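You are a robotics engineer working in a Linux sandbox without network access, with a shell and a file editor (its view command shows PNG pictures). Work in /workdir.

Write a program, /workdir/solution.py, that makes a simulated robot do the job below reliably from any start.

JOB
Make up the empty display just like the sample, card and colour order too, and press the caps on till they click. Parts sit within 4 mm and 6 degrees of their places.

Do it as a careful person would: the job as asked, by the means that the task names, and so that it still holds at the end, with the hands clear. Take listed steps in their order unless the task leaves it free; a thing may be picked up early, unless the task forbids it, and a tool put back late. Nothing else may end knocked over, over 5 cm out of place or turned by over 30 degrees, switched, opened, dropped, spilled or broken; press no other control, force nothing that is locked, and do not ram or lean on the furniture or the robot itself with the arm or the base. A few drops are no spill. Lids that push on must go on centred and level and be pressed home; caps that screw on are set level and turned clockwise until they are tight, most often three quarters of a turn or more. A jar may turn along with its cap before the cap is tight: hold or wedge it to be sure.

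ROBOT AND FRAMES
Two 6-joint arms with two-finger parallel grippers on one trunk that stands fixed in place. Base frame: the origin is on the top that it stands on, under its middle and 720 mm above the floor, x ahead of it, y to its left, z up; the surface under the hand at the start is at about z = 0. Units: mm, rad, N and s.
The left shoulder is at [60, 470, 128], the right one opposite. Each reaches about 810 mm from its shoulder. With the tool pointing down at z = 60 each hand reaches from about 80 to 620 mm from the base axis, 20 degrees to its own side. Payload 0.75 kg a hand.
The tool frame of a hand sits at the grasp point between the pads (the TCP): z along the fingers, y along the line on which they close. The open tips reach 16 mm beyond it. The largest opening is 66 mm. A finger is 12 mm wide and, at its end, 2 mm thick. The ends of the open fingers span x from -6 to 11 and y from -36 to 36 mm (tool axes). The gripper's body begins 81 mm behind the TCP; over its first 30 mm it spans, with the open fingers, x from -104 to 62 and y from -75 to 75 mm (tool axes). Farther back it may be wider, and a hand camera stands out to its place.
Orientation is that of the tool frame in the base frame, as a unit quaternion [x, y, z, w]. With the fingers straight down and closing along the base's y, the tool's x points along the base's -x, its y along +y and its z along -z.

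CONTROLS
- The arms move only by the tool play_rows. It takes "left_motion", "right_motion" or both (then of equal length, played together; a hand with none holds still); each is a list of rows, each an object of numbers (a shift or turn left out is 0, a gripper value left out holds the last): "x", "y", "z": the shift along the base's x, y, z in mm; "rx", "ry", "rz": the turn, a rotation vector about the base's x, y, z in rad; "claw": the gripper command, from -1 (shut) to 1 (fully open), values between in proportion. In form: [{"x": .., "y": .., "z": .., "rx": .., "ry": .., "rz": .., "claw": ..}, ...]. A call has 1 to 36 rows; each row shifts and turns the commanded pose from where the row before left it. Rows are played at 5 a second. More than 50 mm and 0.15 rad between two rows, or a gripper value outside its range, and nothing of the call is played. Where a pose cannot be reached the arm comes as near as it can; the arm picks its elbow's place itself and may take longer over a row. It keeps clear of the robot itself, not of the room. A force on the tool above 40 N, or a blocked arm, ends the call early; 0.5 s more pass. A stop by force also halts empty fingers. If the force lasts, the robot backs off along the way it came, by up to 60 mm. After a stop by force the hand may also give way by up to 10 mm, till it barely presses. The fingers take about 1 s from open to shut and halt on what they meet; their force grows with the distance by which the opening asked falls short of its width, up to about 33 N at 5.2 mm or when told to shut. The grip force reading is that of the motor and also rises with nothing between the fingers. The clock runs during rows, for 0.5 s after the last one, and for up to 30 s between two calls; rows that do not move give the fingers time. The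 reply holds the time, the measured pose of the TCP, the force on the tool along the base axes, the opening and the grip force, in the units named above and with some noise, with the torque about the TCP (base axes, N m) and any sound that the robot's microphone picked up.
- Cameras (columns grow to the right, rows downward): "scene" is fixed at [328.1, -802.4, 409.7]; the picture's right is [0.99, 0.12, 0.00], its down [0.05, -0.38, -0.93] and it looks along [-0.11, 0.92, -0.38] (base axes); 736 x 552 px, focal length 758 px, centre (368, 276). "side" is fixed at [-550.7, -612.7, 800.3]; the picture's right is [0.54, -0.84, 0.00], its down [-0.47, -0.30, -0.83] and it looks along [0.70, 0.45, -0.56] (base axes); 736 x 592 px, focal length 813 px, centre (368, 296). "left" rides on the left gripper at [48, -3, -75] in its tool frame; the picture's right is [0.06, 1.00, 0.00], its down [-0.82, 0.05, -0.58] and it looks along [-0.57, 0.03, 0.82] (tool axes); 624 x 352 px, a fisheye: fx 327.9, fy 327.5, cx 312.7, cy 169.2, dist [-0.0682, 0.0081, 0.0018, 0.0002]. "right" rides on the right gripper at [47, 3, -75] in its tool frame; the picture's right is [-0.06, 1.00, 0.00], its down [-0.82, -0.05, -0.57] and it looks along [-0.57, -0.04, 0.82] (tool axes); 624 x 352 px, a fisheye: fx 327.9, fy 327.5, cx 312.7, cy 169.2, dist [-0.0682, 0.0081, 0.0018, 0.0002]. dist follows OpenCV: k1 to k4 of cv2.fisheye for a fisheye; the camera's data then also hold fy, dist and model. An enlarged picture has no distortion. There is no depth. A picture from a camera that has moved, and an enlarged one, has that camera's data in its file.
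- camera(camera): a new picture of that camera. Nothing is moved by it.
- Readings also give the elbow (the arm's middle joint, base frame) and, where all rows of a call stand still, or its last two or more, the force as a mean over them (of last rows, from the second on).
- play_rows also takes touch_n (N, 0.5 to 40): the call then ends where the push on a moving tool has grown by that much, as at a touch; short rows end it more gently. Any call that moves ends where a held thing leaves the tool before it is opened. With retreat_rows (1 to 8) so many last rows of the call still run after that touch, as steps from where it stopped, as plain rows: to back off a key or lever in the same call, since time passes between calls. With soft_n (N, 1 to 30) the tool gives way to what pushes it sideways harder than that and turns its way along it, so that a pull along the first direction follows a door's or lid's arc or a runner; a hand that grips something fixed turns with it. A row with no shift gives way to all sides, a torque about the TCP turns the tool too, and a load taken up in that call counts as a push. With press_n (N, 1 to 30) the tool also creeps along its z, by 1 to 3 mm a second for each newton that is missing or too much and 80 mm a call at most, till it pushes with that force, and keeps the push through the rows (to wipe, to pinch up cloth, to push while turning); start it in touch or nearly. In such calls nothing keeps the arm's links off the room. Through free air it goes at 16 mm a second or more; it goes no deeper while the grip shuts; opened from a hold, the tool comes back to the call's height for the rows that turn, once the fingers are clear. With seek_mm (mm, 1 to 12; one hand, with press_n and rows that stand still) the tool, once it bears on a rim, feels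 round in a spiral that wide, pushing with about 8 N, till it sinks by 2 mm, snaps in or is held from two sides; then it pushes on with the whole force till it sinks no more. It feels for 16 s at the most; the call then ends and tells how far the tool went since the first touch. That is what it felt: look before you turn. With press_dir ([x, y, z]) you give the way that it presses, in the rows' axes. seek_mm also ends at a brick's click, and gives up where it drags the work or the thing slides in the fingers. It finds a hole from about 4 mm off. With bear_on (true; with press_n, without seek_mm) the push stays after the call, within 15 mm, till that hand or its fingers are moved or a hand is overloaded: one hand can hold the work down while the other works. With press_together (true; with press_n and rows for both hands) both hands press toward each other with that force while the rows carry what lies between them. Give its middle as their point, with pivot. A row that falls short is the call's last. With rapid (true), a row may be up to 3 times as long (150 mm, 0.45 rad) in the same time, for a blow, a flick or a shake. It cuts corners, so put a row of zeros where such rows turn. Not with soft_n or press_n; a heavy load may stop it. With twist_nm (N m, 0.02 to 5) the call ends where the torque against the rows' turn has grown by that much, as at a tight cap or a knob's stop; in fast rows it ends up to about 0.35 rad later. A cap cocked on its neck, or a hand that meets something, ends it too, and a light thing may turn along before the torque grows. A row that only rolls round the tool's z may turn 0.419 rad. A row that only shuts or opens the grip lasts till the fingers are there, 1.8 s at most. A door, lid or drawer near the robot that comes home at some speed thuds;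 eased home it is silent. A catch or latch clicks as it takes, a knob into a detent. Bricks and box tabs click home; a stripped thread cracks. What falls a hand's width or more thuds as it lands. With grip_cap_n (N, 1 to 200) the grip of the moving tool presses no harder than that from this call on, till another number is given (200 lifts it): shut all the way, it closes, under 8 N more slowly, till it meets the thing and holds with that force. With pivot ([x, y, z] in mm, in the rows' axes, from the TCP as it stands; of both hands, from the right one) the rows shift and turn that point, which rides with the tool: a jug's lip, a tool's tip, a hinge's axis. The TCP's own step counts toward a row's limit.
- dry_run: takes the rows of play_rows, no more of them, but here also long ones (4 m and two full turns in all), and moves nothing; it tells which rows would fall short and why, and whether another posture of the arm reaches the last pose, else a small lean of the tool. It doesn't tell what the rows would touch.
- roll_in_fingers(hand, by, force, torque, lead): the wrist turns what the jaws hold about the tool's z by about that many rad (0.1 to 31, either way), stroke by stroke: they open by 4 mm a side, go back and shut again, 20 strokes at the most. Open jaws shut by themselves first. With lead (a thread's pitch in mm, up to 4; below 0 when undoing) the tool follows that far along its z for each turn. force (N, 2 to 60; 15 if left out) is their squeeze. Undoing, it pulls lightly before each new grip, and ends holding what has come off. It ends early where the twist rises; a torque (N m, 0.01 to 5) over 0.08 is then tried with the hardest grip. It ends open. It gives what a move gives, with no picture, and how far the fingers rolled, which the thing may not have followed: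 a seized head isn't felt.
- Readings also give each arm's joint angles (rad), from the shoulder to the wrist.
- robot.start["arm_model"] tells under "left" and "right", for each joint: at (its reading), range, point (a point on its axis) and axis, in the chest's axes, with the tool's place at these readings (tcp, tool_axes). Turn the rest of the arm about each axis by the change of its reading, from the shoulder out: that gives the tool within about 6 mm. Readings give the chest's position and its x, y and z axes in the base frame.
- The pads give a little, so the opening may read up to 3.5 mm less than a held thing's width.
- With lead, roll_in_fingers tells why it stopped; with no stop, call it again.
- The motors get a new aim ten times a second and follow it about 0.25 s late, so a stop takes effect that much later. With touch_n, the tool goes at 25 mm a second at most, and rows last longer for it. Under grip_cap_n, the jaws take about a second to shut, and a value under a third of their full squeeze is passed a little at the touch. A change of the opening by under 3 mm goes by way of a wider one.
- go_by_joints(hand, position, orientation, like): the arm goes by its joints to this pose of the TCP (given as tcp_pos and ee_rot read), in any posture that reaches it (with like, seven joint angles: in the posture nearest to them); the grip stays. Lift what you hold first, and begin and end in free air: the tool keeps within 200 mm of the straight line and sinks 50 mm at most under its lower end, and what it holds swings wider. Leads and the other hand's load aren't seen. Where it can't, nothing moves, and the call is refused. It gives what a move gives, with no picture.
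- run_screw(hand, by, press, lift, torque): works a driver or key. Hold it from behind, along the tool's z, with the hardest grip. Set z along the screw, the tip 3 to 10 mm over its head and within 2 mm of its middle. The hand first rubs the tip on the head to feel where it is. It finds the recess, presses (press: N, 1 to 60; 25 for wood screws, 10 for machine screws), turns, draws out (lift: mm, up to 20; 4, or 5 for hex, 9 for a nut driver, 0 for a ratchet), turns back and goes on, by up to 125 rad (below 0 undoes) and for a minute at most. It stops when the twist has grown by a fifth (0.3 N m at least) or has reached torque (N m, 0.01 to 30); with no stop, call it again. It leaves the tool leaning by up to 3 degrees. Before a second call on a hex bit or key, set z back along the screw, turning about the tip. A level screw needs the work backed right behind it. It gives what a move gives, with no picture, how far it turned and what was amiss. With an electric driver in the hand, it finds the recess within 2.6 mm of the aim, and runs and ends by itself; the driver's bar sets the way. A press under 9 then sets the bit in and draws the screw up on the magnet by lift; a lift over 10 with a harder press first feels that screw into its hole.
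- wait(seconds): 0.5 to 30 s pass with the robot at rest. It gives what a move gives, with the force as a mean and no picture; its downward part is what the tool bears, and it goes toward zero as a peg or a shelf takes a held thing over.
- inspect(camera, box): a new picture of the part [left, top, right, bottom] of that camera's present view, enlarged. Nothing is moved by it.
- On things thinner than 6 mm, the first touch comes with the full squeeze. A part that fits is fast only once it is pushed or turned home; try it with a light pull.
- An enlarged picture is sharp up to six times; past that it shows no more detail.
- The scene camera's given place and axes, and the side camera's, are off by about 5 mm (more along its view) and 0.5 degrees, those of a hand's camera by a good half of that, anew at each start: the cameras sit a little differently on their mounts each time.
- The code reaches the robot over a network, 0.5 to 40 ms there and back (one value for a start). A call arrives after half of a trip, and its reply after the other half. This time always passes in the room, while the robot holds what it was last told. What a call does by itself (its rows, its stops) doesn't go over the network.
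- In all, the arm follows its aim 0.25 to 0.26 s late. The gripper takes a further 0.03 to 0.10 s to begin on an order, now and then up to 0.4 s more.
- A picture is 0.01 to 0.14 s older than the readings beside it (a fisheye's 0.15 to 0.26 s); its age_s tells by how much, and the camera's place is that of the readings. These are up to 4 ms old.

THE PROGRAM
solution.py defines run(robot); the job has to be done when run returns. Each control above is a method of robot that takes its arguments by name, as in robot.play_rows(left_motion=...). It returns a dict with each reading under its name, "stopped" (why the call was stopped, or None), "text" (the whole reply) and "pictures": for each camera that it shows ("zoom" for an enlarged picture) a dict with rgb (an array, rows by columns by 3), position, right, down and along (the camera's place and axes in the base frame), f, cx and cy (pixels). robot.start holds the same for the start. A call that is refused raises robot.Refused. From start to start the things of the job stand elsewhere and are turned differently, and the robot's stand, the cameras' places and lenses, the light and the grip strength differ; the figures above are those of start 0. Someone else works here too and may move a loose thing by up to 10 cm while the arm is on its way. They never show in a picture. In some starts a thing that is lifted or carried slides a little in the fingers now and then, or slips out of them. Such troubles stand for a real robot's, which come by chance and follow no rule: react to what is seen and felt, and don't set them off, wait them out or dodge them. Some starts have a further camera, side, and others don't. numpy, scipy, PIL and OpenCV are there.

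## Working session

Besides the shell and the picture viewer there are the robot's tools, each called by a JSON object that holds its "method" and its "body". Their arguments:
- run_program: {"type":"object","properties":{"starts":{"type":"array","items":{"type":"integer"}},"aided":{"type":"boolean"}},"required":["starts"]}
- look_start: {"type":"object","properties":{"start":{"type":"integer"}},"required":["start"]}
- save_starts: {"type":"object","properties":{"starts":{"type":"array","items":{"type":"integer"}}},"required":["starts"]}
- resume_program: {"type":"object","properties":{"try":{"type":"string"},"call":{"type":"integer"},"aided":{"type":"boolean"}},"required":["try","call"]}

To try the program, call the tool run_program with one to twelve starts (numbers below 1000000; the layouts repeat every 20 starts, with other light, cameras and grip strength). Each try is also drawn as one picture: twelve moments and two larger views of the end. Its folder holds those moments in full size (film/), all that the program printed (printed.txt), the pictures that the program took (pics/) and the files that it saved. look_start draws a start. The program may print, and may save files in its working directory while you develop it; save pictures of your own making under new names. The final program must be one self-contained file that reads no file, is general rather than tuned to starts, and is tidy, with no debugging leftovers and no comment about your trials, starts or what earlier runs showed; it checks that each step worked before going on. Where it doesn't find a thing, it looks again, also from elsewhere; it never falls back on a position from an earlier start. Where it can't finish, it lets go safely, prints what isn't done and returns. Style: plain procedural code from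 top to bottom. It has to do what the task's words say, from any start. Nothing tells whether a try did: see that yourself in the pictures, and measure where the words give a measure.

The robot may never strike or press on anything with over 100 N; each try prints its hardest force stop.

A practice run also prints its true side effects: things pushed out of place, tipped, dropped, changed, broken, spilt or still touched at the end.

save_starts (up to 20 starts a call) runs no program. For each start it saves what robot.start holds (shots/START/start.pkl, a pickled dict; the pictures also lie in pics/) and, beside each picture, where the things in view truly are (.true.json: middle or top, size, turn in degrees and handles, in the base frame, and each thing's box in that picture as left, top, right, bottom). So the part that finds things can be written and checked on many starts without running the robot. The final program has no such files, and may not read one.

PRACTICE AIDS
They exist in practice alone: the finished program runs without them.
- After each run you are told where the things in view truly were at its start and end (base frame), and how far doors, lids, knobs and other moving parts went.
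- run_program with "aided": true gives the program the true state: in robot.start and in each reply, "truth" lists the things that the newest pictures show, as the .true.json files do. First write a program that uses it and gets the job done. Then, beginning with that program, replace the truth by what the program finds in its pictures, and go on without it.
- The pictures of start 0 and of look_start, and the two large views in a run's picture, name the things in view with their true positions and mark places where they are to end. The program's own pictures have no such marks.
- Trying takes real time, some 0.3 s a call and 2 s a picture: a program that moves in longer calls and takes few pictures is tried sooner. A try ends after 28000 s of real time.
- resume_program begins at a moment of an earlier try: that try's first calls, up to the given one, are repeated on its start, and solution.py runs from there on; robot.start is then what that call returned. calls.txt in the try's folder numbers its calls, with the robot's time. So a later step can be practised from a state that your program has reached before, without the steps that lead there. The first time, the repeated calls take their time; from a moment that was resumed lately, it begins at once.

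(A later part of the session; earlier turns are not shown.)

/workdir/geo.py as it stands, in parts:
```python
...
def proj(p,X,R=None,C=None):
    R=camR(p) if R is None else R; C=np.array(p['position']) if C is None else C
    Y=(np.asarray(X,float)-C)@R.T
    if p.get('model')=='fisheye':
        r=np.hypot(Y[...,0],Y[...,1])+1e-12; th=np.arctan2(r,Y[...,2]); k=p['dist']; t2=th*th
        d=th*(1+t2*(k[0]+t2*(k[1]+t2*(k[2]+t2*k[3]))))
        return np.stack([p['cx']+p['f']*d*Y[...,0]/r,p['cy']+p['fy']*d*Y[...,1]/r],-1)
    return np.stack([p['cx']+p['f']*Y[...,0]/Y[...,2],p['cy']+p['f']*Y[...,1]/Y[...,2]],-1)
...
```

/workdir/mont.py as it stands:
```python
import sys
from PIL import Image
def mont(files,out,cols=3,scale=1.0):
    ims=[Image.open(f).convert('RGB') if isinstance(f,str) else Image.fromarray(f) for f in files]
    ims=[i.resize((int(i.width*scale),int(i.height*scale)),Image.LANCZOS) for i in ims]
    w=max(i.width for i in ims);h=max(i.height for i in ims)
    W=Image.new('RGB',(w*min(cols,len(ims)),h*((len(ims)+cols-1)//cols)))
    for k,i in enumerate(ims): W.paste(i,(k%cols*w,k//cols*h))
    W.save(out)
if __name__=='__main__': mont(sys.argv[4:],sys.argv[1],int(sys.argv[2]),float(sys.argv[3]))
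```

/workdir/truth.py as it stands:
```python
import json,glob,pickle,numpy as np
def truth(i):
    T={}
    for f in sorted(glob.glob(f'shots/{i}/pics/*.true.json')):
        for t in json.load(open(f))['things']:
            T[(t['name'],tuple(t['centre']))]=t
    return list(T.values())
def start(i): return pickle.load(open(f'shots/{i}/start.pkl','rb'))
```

View /workdir/v/a.png

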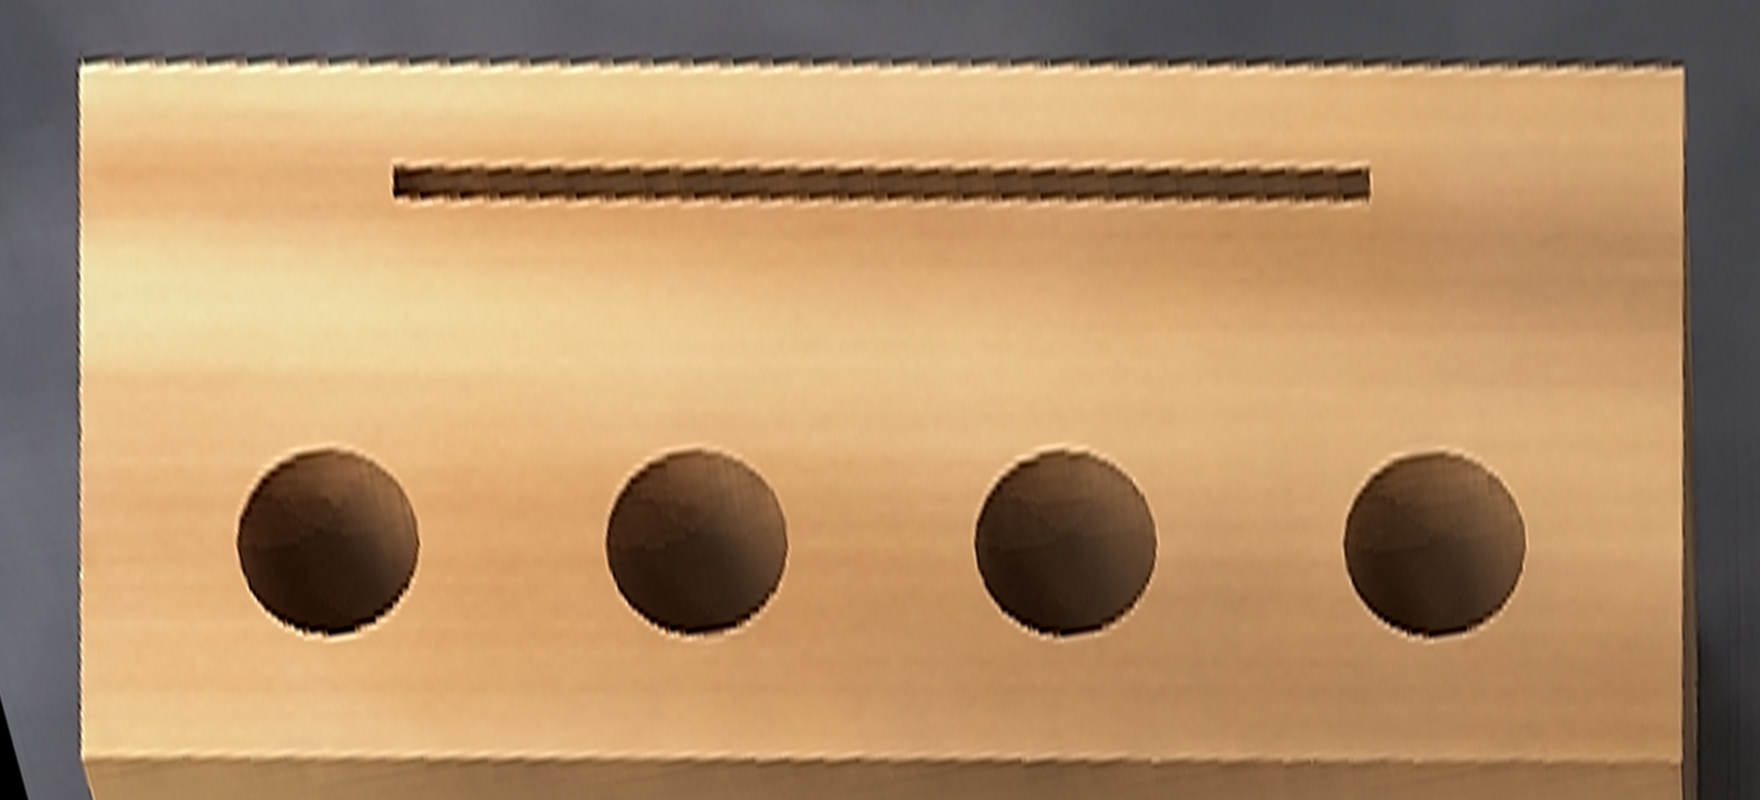

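```bash
cd /workdir; cat > solution.py <<'E'
import numpy as np, pickle, os, time
from scipy.spatial.transform import Rotation as Rot
np.set_printoptions(precision=2,suppress=True,linewidth=200)
def run(robot):
    h='right'
    r=robot.start
    p0=np.array(r[h+'_tcp_pos']);R0=Rot.from_quat(r[h+'_ee_rot'])
    cmd=[p0.copy()]
    def play(rows,tag='',**k):
        r=robot.play_rows(**{h+'_motion':[dict(zip('xyz',map(float,d))) for d in rows]},**k)
        cmd[0]=cmd[0]+np.sum(rows,0)
        print(tag,'cmd',cmd[0],'err',np.array(r[h+'_tcp_pos'])-cmd[0],'rot',np.degrees((Rot.from_quat(r[h+'_ee_rot'])*R0.inv()).as_rotvec()),'F',r[h+'_ft_force'],r[h+'_joint angles'],r['time'],r['stopped'])
        return r
    play([[0,0,0]],'still')
    play([[0,0,0]]*5,'still')
    play([(np.array([300,-150,150])-p0)/8]*8,'go')
    play([[0,0,0]]*5,'still')
    play([[0,0,0]]*5,'still')
    for ax in range(3):
        for s,n in((1,6),(-1,8)):
            for i in range(n):
                d=np.zeros(3);d[ax]=s
                play([d],'step')
    play([[10,0,0]],'10')
    play([[-10,0,0]],'-10')
    play([[0,10,0]],'10')
    play([[0,-10,0]],'-10')
    play([[0,0,10]],'10')
    play([[0,0,-10]],'-10')
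E
```

```text
(no output)
```

{"method": "run_program", "body": {"starts": [2]}}

```text
start 2: the program ran to its end; ended at 44 s after 53 calls; force stops 0; side effects: none; picture: runs/004_start2/film.png
truly, at the start (base frame, mm): display block middle [222.0, -4.0, 17.0], turned -52.0 degrees; header card middle [444.0, 163.0, 79.0], turned -70.0 degrees; clear tube middle [188.0, 260.0, 52.0], turned -123.0 degrees; brown cone middle [294.0, -261.0, 48.0], turned -73.0 degrees; clear tube middle [161.0, 218.0, 52.0], turned -123.0 degrees; pink cone middle [246.0, -276.0, 48.0], turned -73.0 degrees; clear tube middle [230.0, 233.0, 52.0], turned -123.0 degrees; white cone middle [309.0, -309.0, 48.0], turned -73.0 degrees; clear tube middle [203.0, 191.0, 52.0], turned -123.0 degrees; green cone middle [261.0, -323.0, 48.0], turned -73.0 degrees; brown cap middle [373.0, -158.0, 8.0], turned -20.0 degrees; pink cap middle [296.0, -163.0, 8.0], turned -107.0 degrees; white cap middle [421.0, -148.0, 8.0], turned -91.0 degrees; green cap middle [80.0, -84.0, 8.0], turned -90.0 degrees; card holder middle [442.0, 162.0, 12.0], turned -70.0 degrees; tube rack middle [195.0, 225.0, 15.0], turned -123.0 degrees
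truly, at the end (base frame, mm): display block middle [222.0, -4.0, 17.0], turned -52.0 degrees; header card middle [444.0, 163.0, 79.0], turned -70.0 degrees; clear tube middle [188.0, 260.0, 52.0], turned -123.0 degrees; brown cone middle [294.0, -261.0, 48.0], turned -73.0 degrees; clear tube middle [161.0, 218.0, 52.0], turned -123.0 degrees; pink cone middle [246.0, -276.0, 48.0], turned -73.0 degrees; clear tube middle [230.0, 233.0, 52.0], turned -123.0 degrees; white cone middle [309.0, -309.0, 48.0], turned -73.0 degrees; clear tube middle [203.0, 191.0, 52.0], turned -123.0 degrees; green cone middle [261.0, -323.0, 48.0], turned -73.0 degrees; brown cap middle [373.0, -158.0, 8.0], turned -20.0 degrees; pink cap middle [296.0, -163.0, 8.0], turned -107.0 degrees; white cap middle [421.0, -148.0, 8.0], turned -91.0 degrees; green cap middle [80.0, -84.0, 8.0], turned -90.0 degrees; cone rack middle [277.0, -292.0, 14.0], turned -73.0 degrees; sample display middle [525.0, -60.0, 77.0], turned -93.0 degrees
. ] rot [-0.8   0.34 -0.11] F [-0.7, 0.1, -2.8] [0.93, 0.162, 0.0, 1.641, 0.002, 1.363, 0.929] 31.8 None
step cmd [ 298. -152.  155.] err [-2.6 -2.1 -8.9] rot [-0.8   0.46 -0.11] F [-1.5, -2.0, -4.3] [0.93, 0.161, 0.0, 1.641, 0.002, 1.367, 0.929] 32.5 None
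step cmd [ 298. -152.  156.] err [-2.7 -2.2 -9.5] rot [-0.8   0.46 -0.11] F [-0.3, -0.4, -3.3] [0.93, 0.161, 0.0, 1.639, 0.002, 1.368, 0.929] 33.3 None
step cmd [ 298. -152.  155.] err [-2.7 -2.4 -8.3] rot [-0.8   0.46 -0.11] F [0.2, 0.2, -1.8] [0.93, 0.161, 0.0, 1.639, 0.002, 1.368, 0.929] 34.0 None
step cmd [ 298. -152.  154.] err [-2.7 -2.4 -7.2] rot [-0.8   0.46 -0.11] F [1.4, 1.1, -1.7] [0.93, 0.161, 0.0, 1.639, 0.002, 1.368, 0.929] 34.7 None
step cmd [ 298. -152.  153.] err [-2.7 -2.4 -6.1] rot [-0.8   0.46 -0.11] F [2.2, 2.4, -0.7] [0.93, 0.161, 0.0, 1.639, 0.002, 1.368, 0.929] 35.5 None
step cmd [ 298. -152.  152.] err [-2.4 -1.9 -5.1] rot [-0.69  0.34 -0.11] F [2.4, 2.3, 1.0] [0.93, 0.161, 0.0, 1.639, 0.002, 1.367, 0.929] 36.2 None
step cmd [ 298. -152.  151.] err [-2.2 -1.6 -3.9] rot [-0.57  0.23 -0.11] F [2.3, 2.9, 1.1] [0.93, 0.161, 0.0, 1.639, 0.002, 1.363, 0.929] 37.0 None
step cmd [ 298. -152.  150.] err [-1.9 -1.2 -3. ] rot [-0.46  0.11 -0.11] F [2.2, 2.9, 1.9] [0.93, 0.161, 0.0, 1.639, 0.002, 1.36, 0.929] 37.7 None
step cmd [ 298. -152.  149.] err [-1.3 -0.7 -2.1] rot [-0.34 -0.   -0.11] F [2.8, 3.1, 1.9] [0.93, 0.161, 0.0, 1.641, 0.002, 1.356, 0.929] 38.5 None
step cmd [ 298. -152.  148.] err [-1.8 -1.3 -2.8] rot [-0.34 -0.   -0.11] F [4.1, 4.8, 1.6] [0.93, 0.161, 0.0, 1.646, 0.002, 1.351, 0.929] 39.2 None
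10 cmd [ 308. -152.  148.] err [-3.6 -2.5 -0.9] rot [-0.   -0.23 -0.11] F [-3.8, -5.4, -2.2] [0.911, 0.166, 0.0, 1.632, 0.002, 1.351, 0.909] 39.9 None
-10 cmd [ 298. -152.  148.] err [ 0.4 -1.7 -4.2] rot [-0.46  0.11  0.  ] F [3.2, 4.7, 1.4] [0.923, 0.166, 0.0, 1.642, 0.002, 1.351, 0.922] 40.7 None
10 cmd [ 298. -142.  148.] err [-2.1 -4.6 -0.6] rot [ 0.11 -0.23  0.  ] F [-4.1, -5.7, -2.0] [0.941, 0.168, 0.0, 1.627, 0.0, 1.351, 0.939] 41.4 None
-10 cmd [ 298. -152.  148.] err [-2.6 -0.3 -6.5] rot [-0.8   0.34 -0.11] F [3.6, 6.1, 1.5] [0.934, 0.169, 0.0, 1.648, 0.002, 1.351, 0.932] 42.1 None
10 cmd [ 298. -152.  158.] err [ -3.9  -3.2 -14.4] rot [-1.49  0.8  -0.11] F [0.0, 0.4, -3.0] [0.932, 0.168, 0.0, 1.642, 0.002, 1.372, 0.93] 42.9 None
-10 cmd [ 298. -152.  148.] err [-2.3 -0.6 -5.2] rot [-0.69  0.34 -0.11] F [3.6, 5.0, 0.8] [0.932, 0.168, 0.0, 1.646, 0.002, 1.353, 0.93] 43.6 None
```

```bash
cd /workdir; cat $(ls -d runs/* | tail -1)/printed.txt | cut -c1-200
```

```text
still cmd [ 273.5 -225.3  327.5] err [0.1 0.1 0. ] rot [0. 0. 0.] F [-0.3, -1.1, -0.6] [0.853, -0.056, 0.0, 1.3, 0.002, 1.908, 0.852] 1.3 None
still cmd [ 273.5 -225.3  327.5] err [0.1 0.1 0. ] rot [0. 0. 0.] F [0.5, -0.3, -0.4] [0.853, -0.056, 0.0, 1.3, 0.002, 1.908, 0.852] 2.8 None
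go cmd [ 300. -150.  150.] err [ 0.  -2.3  4.7] rot [ 0.34 -0.46  0.  ] F [0.6, 0.0, 3.6] [0.923, 0.152, 0.0, 1.623, 0.0, 1.365, 0.922] 5.0 None
still cmd [ 300. -150.  150.] err [-0.1 -2.   3.4] rot [ 0.34 -0.46  0.  ] F [0.4, 0.4, 3.1] [0.925, 0.154, 0.0, 1.627, 0.0, 1.361, 0.922] 6.5 None
still cmd [ 300. -150.  150.] err [-0.3 -2.   3. ] rot [ 0.34 -0.46  0.  ] F [0.4, -0.7, 2.9] [0.925, 0.154, 0.0, 1.628, 0.0, 1.361, 0.922] 8.1 None
step cmd [ 301. -150.  150.] err [-1.5 -2.   1.9] rot [ 0.23 -0.34  0.  ] F [-2.9, -2.7, -0.1] [0.925, 0.157, 0.0, 1.628, 0.0, 1.361, 0.922] 8.8 None
step cmd [ 302. -150.  150.] err [-2.5 -2.   1.9] rot [ 0.23 -0.34  0.  ] F [-1.8, -3.0, -0.1] [0.925, 0.157, 0.0, 1.628, 0.0, 1.36, 0.922] 9.6 None
step cmd [ 303. -150.  150.] err [-3.4 -2.   1.9] rot [ 0.23 -0.34  0.  ] F [-2.3, -2.4, -0.3] [0.925, 0.157, 0.0, 1.628, 0.0, 1.36, 0.922] 10.3 None
step cmd [ 304. -150.  150.] err [-3.4 -2.3  0.7] rot [ 0.11 -0.23 -0.11] F [-3.3, -4.6, -1.5] [0.922, 0.159, 0.0, 1.627, 0.002, 1.36, 0.922] 11.0 None
step cmd [ 305. -150.  150.] err [-3.7 -3.1  0.6] rot [ 0.11 -0.23 -0.11] F [-3.4, -3.6, -1.4] [0.92, 0.161, 0.0, 1.627, 0.002, 1.36, 0.918] 11.8 None
step cmd [ 306. -150.  150.] err [-3.8 -3.5  0.6] rot [ 0.11 -0.23 -0.11] F [-3.9, -3.3, -1.2] [0.918, 0.161, 0.0, 1.627, 0.002, 1.36, 0.916] 12.5 None
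step cmd [ 305. -150.  150.] err [-2.6 -3.4  0.5] rot [ 0.11 -0.23 -0.11] F [-3.3, -4.4, -1.4] [0.918, 0.161, 0.0, 1.627, 0.002, 1.36, 0.916] 13.2 None
step cmd [ 304. -150.  150.] err [-1.6 -3.4  0.5] rot [ 0.11 -0.23 -0.11] F [-2.2, -0.9, 1.1] [0.916, 0.161, 0.0, 1.625, 0.002, 1.36, 0.916] 14.0 None
step cmd [ 303. -150.  150.] err [-0.6 -3.3  0.4] rot [ 0.11 -0.23 -0.11] F [0.2, -0.8, 0.2] [0.918, 0.162, 0.0, 1.625, 0.002, 1.36, 0.916] 14.7 None
step cmd [ 302. -150.  150.] err [-0.4 -2.8  0.4] rot [ 0.11 -0.23  0.  ] F [-0.2, -1.1, 0.8] [0.92, 0.162, 0.0, 1.627, 0.002, 1.36, 0.916] 15.5 None
step cmd [ 301. -150.  150.] err [-0.1 -2.4  0.1] rot [ 0.   -0.23  0.  ] F [3.5, 2.0, 2.3] [0.922, 0.162, 0.0, 1.627, 0.0, 1.36, 0.92] 16.2 None
step cmd [ 300. -150.  150.] err [-1.  -2.1 -1.6] rot [-0.11 -0.11  0.  ] F [3.3, 2.8, 3.2] [0.925, 0.162, 0.0, 1.632, 0.0, 1.358, 0.923] 17.0 None
step cmd [ 299. -150.  150.] err [-0.8 -1.7 -1.8] rot [-0.11 -0.11  0.  ] F [3.0, 2.6, 1.8] [0.929, 0.162, 0.0, 1.634, 0.0, 1.358, 0.925] 17.7 None
step cmd [ 298. -150.  150.] err [ 0.  -1.7 -2. ] rot [-0.11 -0.11  0.  ] F [2.7, 3.1, 1.4] [0.929, 0.162, 0.0, 1.634, 0.0, 1.358, 0.925] 18.4 None
step cmd [ 298. -149.  150.] err [-0.8 -2.4 -2.1] rot [-0.11 -0.11  0.  ] F [2.3, 2.0, 1.2] [0.93, 0.162, 0.0, 1.634, 0.0, 1.358, 0.929] 19.2 None
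step cmd [ 298. -148.  150.] err [-0.8 -3.4 -2.1] rot [-0.11 -0.11  0.  ] F [0.7, -0.2, 0.1] [0.93, 0.162, 0.0, 1.634, 0.0, 1.358, 0.929] 19.9 None
step cmd [ 298. -147.  150.] err [-1.4 -3.8 -2. ] rot [-0.11 -0.11  0.  ] F [-1.7, -3.0, -2.1] [0.934, 0.162, 0.0, 1.634, 0.0, 1.358, 0.93] 20.7 None
step cmd [ 298. -146.  150.] err [-1.9 -4.1 -1.8] rot [-0.11 -0.11  0.  ] F [-3.2, -5.5, -1.9] [0.935, 0.162, 0.0, 1.634, 0.0, 1.358, 0.932] 21.4 None
step cmd [ 298. -145.  150.] err [-2.3 -4.7 -1.8] rot [-0.23 -0.11  0.  ] F [-2.8, -4.0, -2.1] [0.937, 0.162, 0.0, 1.632, 0.0, 1.358, 0.934] 22.1 None
step cmd [ 298. -144.  150.] err [-2.2 -4.3 -0.7] rot [ 0.   -0.23  0.  ] F [-2.9, -6.2, -2.7] [0.937, 0.162, 0.0, 1.628, 0.0, 1.358, 0.935] 22.9 None
step cmd [ 298. -145.  150.] err [-2.2 -3.1 -0.5] rot [ 0.   -0.23  0.  ] F [-2.9, -4.9, -1.8] [0.937, 0.162, 0.0, 1.628, 0.0, 1.358, 0.935] 23.6 None
step cmd [ 298. -146.  150.] err [-2.1 -2.1 -0.5] rot [ 0.   -0.23  0.  ] F [-1.9, -2.5, -0.4] [0.939, 0.162, 0.0, 1.627, 0.0, 1.358, 0.935] 24.4 None
step cmd [ 298. -147.  150.] err [-2.1 -1.1 -0.5] rot [ 0.   -0.23  0.  ] F [-1.0, -0.1, 0.5] [0.937, 0.162, 0.0, 1.627, 0.0, 1.358, 0.935] 25.1 None
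step cmd [ 298. -148.  150.] err [-2.1 -0.1 -0.6] rot [ 0.   -0.23  0.  ] F [1.5, 2.3, 2.7] [0.937, 0.162, 0.0, 1.628, 0.0, 1.358, 0.935] 25.9 None
step cmd [ 298. -149.  150.] err [-1.9 -0.1 -1.4] rot [-0.   -0.11 -0.11] F [2.1, 3.0, 1.6] [0.935, 0.162, 0.0, 1.63, 0.0, 1.358, 0.935] 26.6 None
step cmd [ 298. -150.  150.] err [-2.1 -0.7 -2.7] rot [-0.23 -0.   -0.11] F [2.7, 4.0, 2.5] [0.934, 0.162, 0.0, 1.635, 0.0, 1.358, 0.934] 27.3 None
step cmd [ 298. -151.  150.] err [-1.7 -0.2 -2.8] rot [-0.23 -0.   -0.11] F [1.7, 4.8, 1.4] [0.934, 0.162, 0.0, 1.635, 0.002, 1.358, 0.932] 28.1 None
step cmd [ 298. -152.  150.] err [-2.2 -0.5 -4.3] rot [-0.46  0.11 -0.11] F [2.8, 4.1, 2.0] [0.932, 0.162, 0.0, 1.641, 0.002, 1.358, 0.93] 28.8 None
step cmd [ 298. -152.  151.] err [-2.2 -0.6 -5.4] rot [-0.57  0.23 -0.11] F [1.5, 4.5, 0.8] [0.932, 0.162, 0.0, 1.641, 0.002, 1.358, 0.93] 29.6 None
step cmd [ 298. -152.  152.] err [-1.7 -1.  -6.3] rot [-0.57  0.23 -0.11] F [1.6, 3.6, 0.2] [0.93, 0.162, 0.0, 1.641, 0.002, 1.358, 0.929] 30.3 None
step cmd [ 298. -152.  153.] err [-2.3 -1.5 -7.2] rot [-0.57  0.23 -0.11] F [-0.5, 0.1, -2.4] [0.93, 0.162, 0.0, 1.641, 0.002, 1.36, 0.929] 31.0 None
step cmd [ 298. -152.  154.] err [-2.6 -2.  -8. ] rot [-0.8   0.34 -0.11] F [-0.7, 0.1, -2.8] [0.93, 0.162, 0.0, 1.641, 0.002, 1.363, 0.929] 31.8 None
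step cmd [ 298. -152.  155.] err [-2.6 -2.1 -8.9] rot [-0.8   0.46 -0.11] F [-1.5, -2.0, -4.3] [0.93, 0.161, 0.0, 1.641, 0.002, 1.367, 0.929] 32.5 None
step cmd [ 298. -152.  156.] err [-2.7 -2.2 -9.5] rot [-0.8   0.46 -0.11] F [-0.3, -0.4, -3.3] [0.93, 0.161, 0.0, 1.639, 0.002, 1.368, 0.929] 33.3 None
step cmd [ 298. -152.  155.] err [-2.7 -2.4 -8.3] rot [-0.8   0.46 -0.11] F [0.2, 0.2, -1.8] [0.93, 0.161, 0.0, 1.639, 0.002, 1.368, 0.929] 34.0 None
step cmd [ 298. -152.  154.] err [-2.7 -2.4 -7.2] rot [-0.8   0.46 -0.11] F [1.4, 1.1, -1.7] [0.93, 0.161, 0.0, 1.639, 0.002, 1.368, 0.929] 34.7 None
step cmd [ 298. -152.  153.] err [-2.7 -2.4 -6.1] rot [-0.8   0.46 -0.11] F [2.2, 2.4, -0.7] [0.93, 0.161, 0.0, 1.639, 0.002, 1.368, 0.929] 35.5 None
step cmd [ 298. -152.  152.] err [-2.4 -1.9 -5.1] rot [-0.69  0.34 -0.11] F [2.4, 2.3, 1.0] [0.93, 0.161, 0.0, 1.639, 0.002, 1.367, 0.929] 36.2 None
step cmd [ 298. -152.  151.] err [-2.2 -1.6 -3.9] rot [-0.57  0.23 -0.11] F [2.3, 2.9, 1.1] [0.93, 0.161, 0.0, 1.639, 0.002, 1.363, 0.929] 37.0 None
step cmd [ 298. -152.  150.] err [-1.9 -1.2 -3. ] rot [-0.46  0.11 -0.11] F [2.2, 2.9, 1.9] [0.93, 0.161, 0.0, 1.639, 0.002, 1.36, 0.929] 37.7 None
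step cmd [ 298. -152.  149.] err [-1.3 -0.7 -2.1] rot [-0.34 -0.   -0.11] F [2.8, 3.1, 1.9] [0.93, 0.161, 0.0, 1.641, 0.002, 1.356, 0.929] 38.5 None
step cmd [ 298. -152.  148.] err [-1.8 -1.3 -2.8] rot [-0.34 -0.   -0.11] F [4.1, 4.8, 1.6] [0.93, 0.161, 0.0, 1.646, 0.002, 1.351, 0.929] 39.2 None
10 cmd [ 308. -152.  148.] err [-3.6 -2.5 -0.9] rot [-0.   -0.23 -0.11] F [-3.8, -5.4, -2.2] [0.911, 0.166, 0.0, 1.632, 0.002, 1.351, 0.909] 39.9 None
-10 cmd [ 298. -152.  148.] err [ 0.4 -1.7 -4.2] rot [-0.46  0.11  0.  ] F [3.2, 4.7, 1.4] [0.923, 0.166, 0.0, 1.642, 0.002, 1.351, 0.922] 40.7 None
10 cmd [ 298. -142.  148.] err [-2.1 -4.6 -0.6] rot [ 0.11 -0.23  0.  ] F [-4.1, -5.7, -2.0] [0.941, 0.168, 0.0, 1.627, 0.0, 1.351, 0.939] 41.4 None
-10 cmd [ 298. -152.  148.] err [-2.6 -0.3 -6.5] rot [-0.8   0.34 -0.11] F [3.6, 6.1, 1.5] [0.934, 0.169, 0.0, 1.648, 0.002, 1.351, 0.932] 42.1 None
10 cmd [ 298. -152.  158.] err [ -3.9  -3.2 -14.4] rot [-1.49  0.8  -0.11] F [0.0, 0.4, -3.0] [0.932, 0.168, 0.0, 1.642, 0.002, 1.372, 0.93] 42.9 None
-10 cmd [ 298. -152.  148.] err [-2.3 -0.6 -5.2] rot [-0.69  0.34 -0.11] F [3.6, 5.0, 0.8] [0.932, 0.168, 0.0, 1.646, 0.002, 1.353, 0.93] 43.6 None
```

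```bash
cd /workdir
cat > kin.py <<'E'
import numpy as np
from scipy.spatial.transform import Rotation as Rot
SH={'left':np.array([60.,470,128]),'right':np.array([60.,-470,128])}
UP=np.hypot(59.55,300);UA=np.arctan2(59.55,300);FO=300.;HA=199.7
LO=np.array([-3.054,-1.815,0.035,-3.054,-1.833,-3.054]);HI=np.array([3.054,1.222,3.107,3.054,2.199,3.054])
def rz(a):
    c,s=np.cos(a),np.sin(a);o=np.zeros_like(c);return np.stack([c,-s,o,s,c,o,o,o,o+1],-1).reshape(np.shape(a)+(3,3))
def ry(a):
    c,s=np.cos(a),np.sin(a);o=np.zeros_like(c);return np.stack([c,o,s,o,o+1,o,-s,o,c],-1).reshape(np.shape(a)+(3,3))
def fk(h,q):
    q=np.asarray(q,float);A=rz(q[...,0])@ry(q[...,1]);e=SH[h]+A@np.array([59.55,0,300]);B=A@ry(q[...,2]);w=e+B[...,2]*FO
    R=B@rz(q[...,3])@ry(q[...,4])@rz(q[...,5]);return w+R[...,2]*HA,R,e,w
def ik(h,p,R):
    w=p-R[...,2]*HA-SH[h];a=np.arctan2(w[...,1],w[...,0]);r=np.hypot(w[...,0],w[...,1]);d2=r*r+w[...,2]**2
    c=(d2-UP*UP-FO*FO)/(2*UP*FO);b=np.arccos(np.clip(c,-1,1))
    s=np.arctan2(r,w[...,2])-np.arctan2(FO*np.sin(b),UP+FO*np.cos(b))-UA;e=b+UA
    M=np.swapaxes(rz(a)@ry(s+e),-1,-2)@R
    return np.stack([a,s,e,np.arctan2(M[...,1,2],M[...,0,2]),np.arccos(np.clip(M[...,2,2],-1,1)),np.arctan2(M[...,2,1],-M[...,2,0])],-1)
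def tool(head,phi):
    "head: horizontal direction in which the tool leans (for phi>0); phi>0: small camera on the upper side"
    return rz(np.asarray(head,float)+np.pi)@ry(np.pi+np.asarray(phi,float))
E
python3 -c "
from kin import *; from truth import *
np.set_printoptions(precision=3,suppress=True,linewidth=200)
for i in (2,12):
  s=start(i)
  for h in('left','right'):
    q=ik(h,np.array(s[h+'_tcp_pos']),Rot.from_quat(s[h+'_ee_rot']).as_matrix());print(q,s[h+'_joint angles'],fk(h,q)[2],s[h+'_elbow'])
print(tool(0,0.5))
def need(h,xy,z):
    r=np.linalg.norm(xy-SH[h][:2])
    for t in range(0,91,5):
        a=np.radians(t)
        if np.hypot(r-200*np.sin(a),z+200*np.cos(a)-128)<595: return t
    return 99
for i in range(20):
    T={}
    for t in truth(i): T.setdefault(t['name'],[]).append(t)
    b=T['display block'][0];holes=[(rz(np.radians(b['yaw']))@[x,-17.5,0]+b['centre'])[:2] for x in(-69,-23,23,69)]
    tub=[np.array(t['centre'][:2]) for t in T['clear tube']];con=[np.array(T[c+' cone'][0]['centre'][:2]) for c in('brown','pink','white','green')];cap=[np.array(T[c+' cap'][0]['centre'][:2]) for c in('brown','pink','white','green')]
    f=lambda h,P,z:'%2d %2d %2d %2d'%tuple(need(h,p,z) for p in P)
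    print('%2d'%i,'holes L',f('left',holes,160),'R',f('right',holes,160),'| tubes R',f('right',tub,130),'| cones L',f('left',con,120),'| caps L',f('left',cap,30),'R',f('right',cap,30))
"
```

```text
[-1.107  0.661  0.592  0.     1.901 -1.105] [1.107, 0.661, 0.0, 0.592, 0.0, 1.902, 1.103] [163.506 263.209 328.176] [164.5, 261.2, 328.8]
[ 0.852 -0.056  1.3    0.002  1.907  0.851] [0.853, -0.056, 0.0, 1.3, 0.002, 1.908, 0.852] [  88.035 -437.95   430.875] [90.6, -437.1, 429.6]
[ 0.002 -0.07   1.731 -0.002  1.488  0.005] [-0.002, -0.068, 0.0, 1.73, 0.002, 1.491, -0.003] [ 98.536 470.091 431.416] [100.6, 471.3, 431.4]
[ 0.373 -0.213  1.47   0.003  1.892  0.374] [0.374, -0.213, 0.0, 1.47, 0.003, 1.892, 0.374] [  55.195 -471.88   433.81 ] [52.7, -472.6, 433.9]
[[ 0.878 -0.     0.479]
 [-0.    -1.    -0.   ]
 [ 0.479  0.    -0.878]]
 0 holes L 15 10 15 15 R  0  0  0  0 | tubes R 40 30 55 40 | cones L 65 55 99 99 | caps L 99  0 40 30 R  0  5  0  0
 1 holes L  0  0  0  0 R 30 40 50 65 | tubes R 99 65 99 70 | cones L 50 45 70 55 | caps L  0  0 65  0 R 20 40  0 15
 2 holes L  0  0  0 10 R  0  0  0  0 | tubes R 55 40 50 35 | cones L 65 65 99 99 | caps L 35 30 40  0 R  0  0  0  0
 3 holes L 50 35 25 15 R  0  0  0  0 | tubes R 20 15 30 25 | cones L 99 99 99 99 | caps L 10 99  0  0 R  0  0  0  0
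 4 holes L  5 15 25 35 R  5 10 15 20 | tubes R 50 35 50 35 | cones L 50 50 70 75 | caps L 10 99  0 40 R  0  0  0  0
 5 holes L 10 10 10 10 R  0  0 10 25 | tubes R 80 55 99 60 | cones L 50 45 70 65 | caps L  0  0 55 60 R  0  0  0  0
 6 holes L  0 10 20 30 R 35 25 15  5 | tubes R 35 20 40 25 | cones L 15 10 25 25 | caps L  0 40 99  0 R  0  0  0  0
 7 holes L  0  0  0  0 R  0  0  0  0 | tubes R 20 10 25 10 | cones L 50 45 70 60 | caps L  0  5 50  0 R 15  0  0 20
 8 holes L  0  0 10 25 R  0  0  0  0 | tubes R 35 20 40 30 | cones L 50 40 65 60 | caps L 30 35  0 99 R  0  0  0  0
 9 holes L  0  5  5 10 R  0  0  0  0 | tubes R 50 35 60 45 | cones L 50 45 70 65 | caps L 99  0  0 30 R  0 20  0  0
10 holes L  0  0  0  0 R 30 25 20 20 | tubes R 99 99 99 99 | cones L 50 40 65 55 | caps L 10 45 10  0 R  0  0  0 35
11 holes L 25 15  5  0 R 25 15 10  5 | tubes R 45 30 55 40 | cones L 35 30 45 40 | caps L  0 99  0 10 R  5  0 35  0
12 holes L 50 55 60 65 R  0  0  0  0 | tubes R 40 25 35 20 | cones L 75 60 99 99 | caps L 10 99 30 99 R  0  0  0  0
13 holes L  0  0  0  0 R  0  0  0  0 | tubes R 45 30 45 30 | cones L 50 45 70 65 | caps L 35 55  0 99 R  0  0 20  0
14 holes L  0  0  0  0 R 20 10  0  0 | tubes R 50 40 60 45 | cones L 45 40 65 55 | caps L 30 50  0  0 R  5  0 50  0
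15 holes L  0  0  0  0 R 25 15  0  0 | tubes R 80 55 99 70 | cones L 45 35 55 40 | caps L  0  0 80  5 R  0 15  0  0
16 holes L  0  0  0  0 R  0  0  0  0 | tubes R 45 30 45 30 | cones L 99 80 99 99 | caps L 15 25 40 55 R  0  0  0  0
17 holes L  0  0  0  0 R  0  0  0  0 | tubes R 55 35 50 35 | cones L 65 50 99 70 | caps L  0  0 20 15 R  0  0  0  0
18 holes L  0  0  0  0 R  0  0  0  0 | tubes R 50 35 55 40 | cones L 35 30 50 45 | caps L 30 15  5 99 R  0  0  0  0
19 holes L  0  0  0  0 R 30 25 25 20 | tubes R 99 75 99 99 | cones L 25 25 40 40 | caps L 10  0  0  5 R  0  5  0  0
```

```bash
cd /workdir; cat > lib0.py <<'E'
import sys; sys.path.insert(0,'/workdir')
import numpy as np, pickle, time
from kin import *
S={}
LOG=[]
def init(robot):
    S['robot']=robot; take(robot.start); S['cmd']={h:S['pose'][h] for h in SH}
def take(r):
    if 'left_tcp_pos' in r:
        S['r']=r; S['pose']={h:(np.array(r[h+'_tcp_pos']),Rot.from_quat(r[h+'_ee_rot']).as_matrix()) for h in SH}
    return r
def qm(h): return ik(h,*S['pose'][h])
def qc(h): return ik(h,*S['cmd'][h])
def play(h,poses,claw=None,**k):
    for i in range(0,len(poses),36):
        rows=[]
        for p,R in poses[i:i+36]:
            d=p-S['cmd'][h][0];r=Rot.from_matrix(R@S['cmd'][h][1].T).as_rotvec()
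            row=dict(zip(('x','y','z','rx','ry','rz'),map(float,[*d,*r])))
            if claw is not None: row['claw']=claw
            rows.append(row);S['cmd'][h]=(p,R)
        r=take(S['robot'].play_rows(**{h+'_motion':rows},**k))
        LOG.append(dict(h=h,qc=qc(h),qm=qm(h),r={a:b for a,b in r.items() if a not in('pictures','truth')}))
        if r['stopped']: print('stopped',r['stopped']);break
    return r
def jmove(h,q,step=35,still=0,**k):
    q0=qc(h);t=np.linspace(0,1,200)[:,None];p,R,_,_=fk(h,q0+t*(q-q0))
    d=np.maximum(np.linalg.norm(np.diff(p,axis=0),axis=1)/step,Rot.from_matrix(R[1:]@R[:-1].transpose(0,2,1)).magnitude()/(step*.0035))
    s=np.r_[0,np.cumsum(d+1e-9)];n=int(np.ceil(s[-1]));tt=np.interp(np.arange(1,n+1)/n*s[-1],s,t[:,0])
    p,R,_,_=fk(h,q0+tt[:,None]*(q-q0));P=list(zip(p,R))
    return play(h,P+P[-1:]*still,**k)
def lmove(h,p,step=20,still=0,**k):
    p0,R=S['cmd'][h];n=max(1,int(np.ceil(np.linalg.norm(p-p0)/step)));P=[(p0+(p-p0)*(i+1)/n,R) for i in range(n)]
    return play(h,P+P[-1:]*still,**k)
def snap(cam,box=None,tag=''):
    r=S['robot'].camera(camera=cam) if box is None else S['robot'].inspect(camera=cam,box=box)
    p=list(r['pictures'].values())[0]
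    S.setdefault('pics',[]).append(dict(p,cam=cam,tag=tag,pose=S['pose'],cmd=dict(S['cmd']),opening={h:S['r'][h+'_opening'] for h in SH},joints={h:S['r'][h+'_joint angles'] for h in SH}))
    return p
def dump():
    pickle.dump(dict(log=LOG,pics=S.get('pics',[]),truth=S['robot'].start.get('truth')),open('log.pkl','wb'))
def radial(h,p): return np.arctan2(p[1]-SH[h][1],p[0]-SH[h][0])
E
cat > solution.py <<'E'
import sys; sys.path.insert(0,'/workdir')
from lib0 import *
def run(robot):
    init(robot);t0=time.time()
    jmove('left',ik('left',np.array([350.,400,280]),tool(np.pi,0)))
    h='right'
    for p,phi in (([280.,-200,200],0),([380.,50,200],-0.6)):
        p=np.array(p);q=ik(h,p,tool(radial(h,p)+np.pi,phi))
        jmove(h,q,still=2)
        LOG.append('tri')
        for x in list(range(1,8))+list(range(6,-8,-1))+list(range(-6,8)):
            play(h,[fk(h,q+x*0.004)[:2]])
        LOG.append('steps')
        for x in (0,-7,-6.5,-6,0,3,3.5,4,-2,-2.5,4,-3,4,-3):
            play(h,[fk(h,q+x*0.004)[:2]])
            play(h,[S['cmd'][h]]*3)
        LOG.append('end')
    print(time.time()-t0,len(LOG),S['r']['time'])
    p=np.array([300.,-150,170])
    jmove(h,ik(h,p,tool(np.radians(187),0)))
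    snap('scene')
    from geo import proj
    c=proj(robot.start['pictures']['scene'],p+[0,0,90]);snap('scene',[c[0]-150,c[1]-112,c[0]+150,c[1]+112])
    jmove(h,ik(h,p,tool(np.radians(277),0)))
    snap('scene',[c[0]-150,c[1]-112,c[0]+150,c[1]+112])
    play(h,[S['cmd'][h]]*4,claw=-0.33)
    snap('scene',[c[0]-150,c[1]-112,c[0]+150,c[1]+112])
    dump()
E
```

```text
(no output)
```

{"method": "run_program", "body": {"starts": [0]}}

```text
start 0: the program ran to its end; ended at 118 s after 136 calls; force stops 0; side effects: none; picture: runs/005_start0/film.png
truly, at the start (base frame, mm): display block middle [231.0, -107.0, 17.0], turned -160.0 degrees; header card middle [496.0, 111.0, 79.0], turned -75.0 degrees; clear tube middle [255.0, 204.0, 52.0], turned -68.0 degrees; brown cone middle [347.0, -237.0, 48.0], turned -88.0 degrees; clear tube middle [274.0, 158.0, 52.0], turned -68.0 degrees; pink cone middle [297.0, -239.0, 48.0], turned -88.0 degrees; clear tube middle [302.0, 223.0, 52.0], turned -68.0 degrees; white cone middle [349.0, -287.0, 48.0], turned -88.0 degrees; clear tube middle [320.0, 176.0, 52.0], turned -68.0 degrees; green cone middle [299.0, -289.0, 48.0], turned -88.0 degrees; brown cap middle [444.0, -261.0, 8.0], turned -12.0 degrees; pink cap middle [397.0, 29.0, 8.0], turned 20.0 degrees; white cap middle [401.0, -157.0, 8.0], turned 87.0 degrees; green cap middle [135.0, -215.0, 8.0], turned 154.0 degrees; tube rack middle [288.0, 190.0, 15.0], turned -68.0 degrees; card holder middle [494.0, 110.0, 12.0], turned -75.0 degrees
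truly, at the end (base frame, mm): display block middle [231.0, -107.0, 17.0], turned -160.0 degrees; header card middle [496.0, 111.0, 79.0], turned -75.0 degrees; clear tube middle [255.0, 204.0, 52.0], turned -68.0 degrees; brown cone middle [347.0, -237.0, 48.0], turned -88.0 degrees; clear tube middle [274.0, 158.0, 52.0], turned -68.0 degrees; pink cone middle [297.0, -239.0, 48.0], turned -88.0 degrees; clear tube middle [302.0, 223.0, 52.0], turned -68.0 degrees; white cone middle [349.0, -287.0, 48.0], turned -88.0 degrees; clear tube middle [320.0, 176.0, 52.0], turned -68.0 degrees; green cone middle [299.0, -289.0, 48.0], turned -88.0 degrees; brown cap middle [444.0, -261.0, 8.0], turned -12.0 degrees; pink cap middle [397.0, 29.0, 8.0], turned 20.0 degrees; white cap middle [401.0, -157.0, 8.0], turned 87.0 degrees; green cap middle [135.0, -215.0, 8.0], turned 154.0 degrees; cone rack middle [323.0, -263.0, 14.0], turned -88.0 degrees; tube rack middle [288.0, 190.0, 15.0], turned -68.0 degrees
45.86327600479126 135 110.1
```

```bash
cd /workdir; ls runs runs/005_start0/pics | head -40; python3 -c "
import pickle,numpy as np
np.set_printoptions(precision=1,suppress=True,linewidth=200)
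D=pickle.load(open('runs/005_start0/log.pkl','rb'))
k=0
for l in D['log']:
    if isinstance(l,str): print(l);mode=l;k=0;continue
    k+=1
    if 'mode' not in dir(): q0=l['qc'];continue
    if mode=='end': q0=l['qc'];continue
    if mode=='tri' and k%3!=1: continue
    if mode=='steps' and k>16: continue
    print('%5.0f'%((l['qc']-q0)[0]*1e3),(l['qm']-l['qc'])*1e3)
"; python3 mont.py v/a.png 2 1 runs/005_start0/pics/*zoom.png runs/005_start0/pics/1*scene.png
```

```text
runs:
002_start2
003_start2
004_start2
005_start0

runs/005_start0/pics:
000_left.json
000_left.png
000_right.json
000_right.png
000_scene.json
000_scene.png
000_side.json
000_side.png
151_scene.json
151_scene.png
152_zoom.json
152_zoom.png
154_zoom.json
154_zoom.png
156_zoom.json
156_zoom.png
tri
    4 [ -7.9 -17.1   6.6   6.8  -2.1  -4.4]
   16 [ -3.8 -12.4   5.    3.4  -1.   -5.7]
   28 [ -4.8 -15.2   6.8   5.6  -9.6  -2.3]
   16 [ 0.1  0.1 13.8  6.2  5.3 -0.5]
    4 [-0.1 10.7 13.   9.8  6.6  4.7]
   -8 [-3.2 20.4 14.3 12.9  4.6 -3.7]
  -20 [-2.2 15.9 16.7  9.4 -0.8  1.7]
  -24 [-5.3 12.9 10.1  4.1 -1.3 -7.7]
  -12 [-7.2 -0.6  1.8  3.8 -7.6 -6.3]
    0 [ -7.5 -11.4  -0.7   7.7  -4.7 -10. ]
   12 [-4.9 -9.9  3.   5.6 -2.  -6.6]
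   24 [ -2.8 -13.4   3.3   3.   -3.7  -5.7]
steps
    0 [ 1.6 17.1 16.1 13.7  4.7  0.1]
    0 [ 1.3 17.9 14.3 11.9  2.  -0. ]
  -28 [ 3.5 24.  15.2  8.9  7.3  5.5]
  -28 [ 0.8 21.6 14.8  9.5  1.   2.8]
  -26 [-1.3 19.6 10.7  7.7 -3.3  0.6]
  -26 [-1.2 18.  10.8  7.7 -1.8  0.7]
  -24 [-3.  15.4 10.2  5.7 -4.6 -1. ]
  -24 [-3.  15.4  9.9  5.7 -4.3 -1. ]
    0 [ -2.9 -10.    4.4   1.3 -10.4  -2.9]
    0 [-1.4 -9.   5.4  3.8 -7.1 -1.8]
   12 [ -4.2 -12.4   3.5   5.7  -8.9  -7.9]
   12 [ -5.1 -11.6   5.6   7.5  -8.2  -8.9]
   14 [ -4.8 -13.9   4.9   5.5 -11.3  -6.9]
   14 [ -3.8 -12.9   4.8   4.6  -9.6  -5.7]
   16 [ -4.3 -13.5   6.4   6.2  -9.4  -8.5]
   16 [ -5.3 -13.8   7.9   9.7  -7.8  -8.1]
end
tri
    4 [ -1.   -8.9  26.1   6.9 -12.   -4.1]
   16 [ -4.   -8.5  21.5   5.7 -14.8  -5.6]
   28 [ -2.2 -14.5  23.7   0.4 -19.7  -4.7]
   16 [ 0.5  1.3 27.2  9.3 -7.4 -1.1]
    4 [ -0.4  12.6  30.1  10.9 -16.5  -1.9]
   -8 [-0.4 24.8 28.8 13.8 -8.1 -3.9]
  -20 [ 0.7 36.1 24.  11.9 -3.3 -2.3]
  -24 [ -3.3  31.2  22.3   9.2 -11.7  -6.5]
  -12 [ -3.   18.9  23.    9.4 -13.1  -8.8]
    0 [ -4.6   6.4  19.    8.8  -5.8 -13.5]
   12 [ -7.3  -6.6  19.2  13.3 -12.1 -18.4]
   24 [ -3.3  -9.   15.4   7.2 -10.6 -11.2]
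steps
    0 [  3.8  20.6  40.9   9.3 -15.5   3.3]
    0 [  2.2  21.1  35.5  11.7 -13.   -1. ]
  -28 [ 4.4 30.7 33.5  8.9 -0.1  1.7]
  -28 [  3.2  24.6  34.8   8.5 -11.1   0.5]
  -26 [  1.4  22.7  31.7   5.2 -13.8  -0.9]
  -26 [  1.5  23.1  29.8   5.2 -12.2  -0.8]
  -24 [ -0.4  20.5  28.8   3.1 -14.6  -2.7]
  -24 [ -0.5  20.1  28.    3.2 -13.5  -2.9]
    0 [ -6.   -5.9  38.    9.4 -26.6 -15.6]
    0 [ -4.9  -8.2  46.2   8.7 -32.5 -14.2]
   12 [ -6.1 -16.7  29.9   6.  -17.4 -11.3]
   12 [ -5.7 -18.6  35.6   6.4 -20.9 -12.9]
   14 [ -7.4 -13.9  30.8  12.9 -15.4 -13.4]
   14 [ -7.4 -13.9  31.5  12.9 -16.1 -13.5]
   16 [ -8.2 -14.8  27.3  11.8 -15.1 -16.3]
   16 [ -7.  -15.4  30.3  11.7 -16.  -13.3]
end
```

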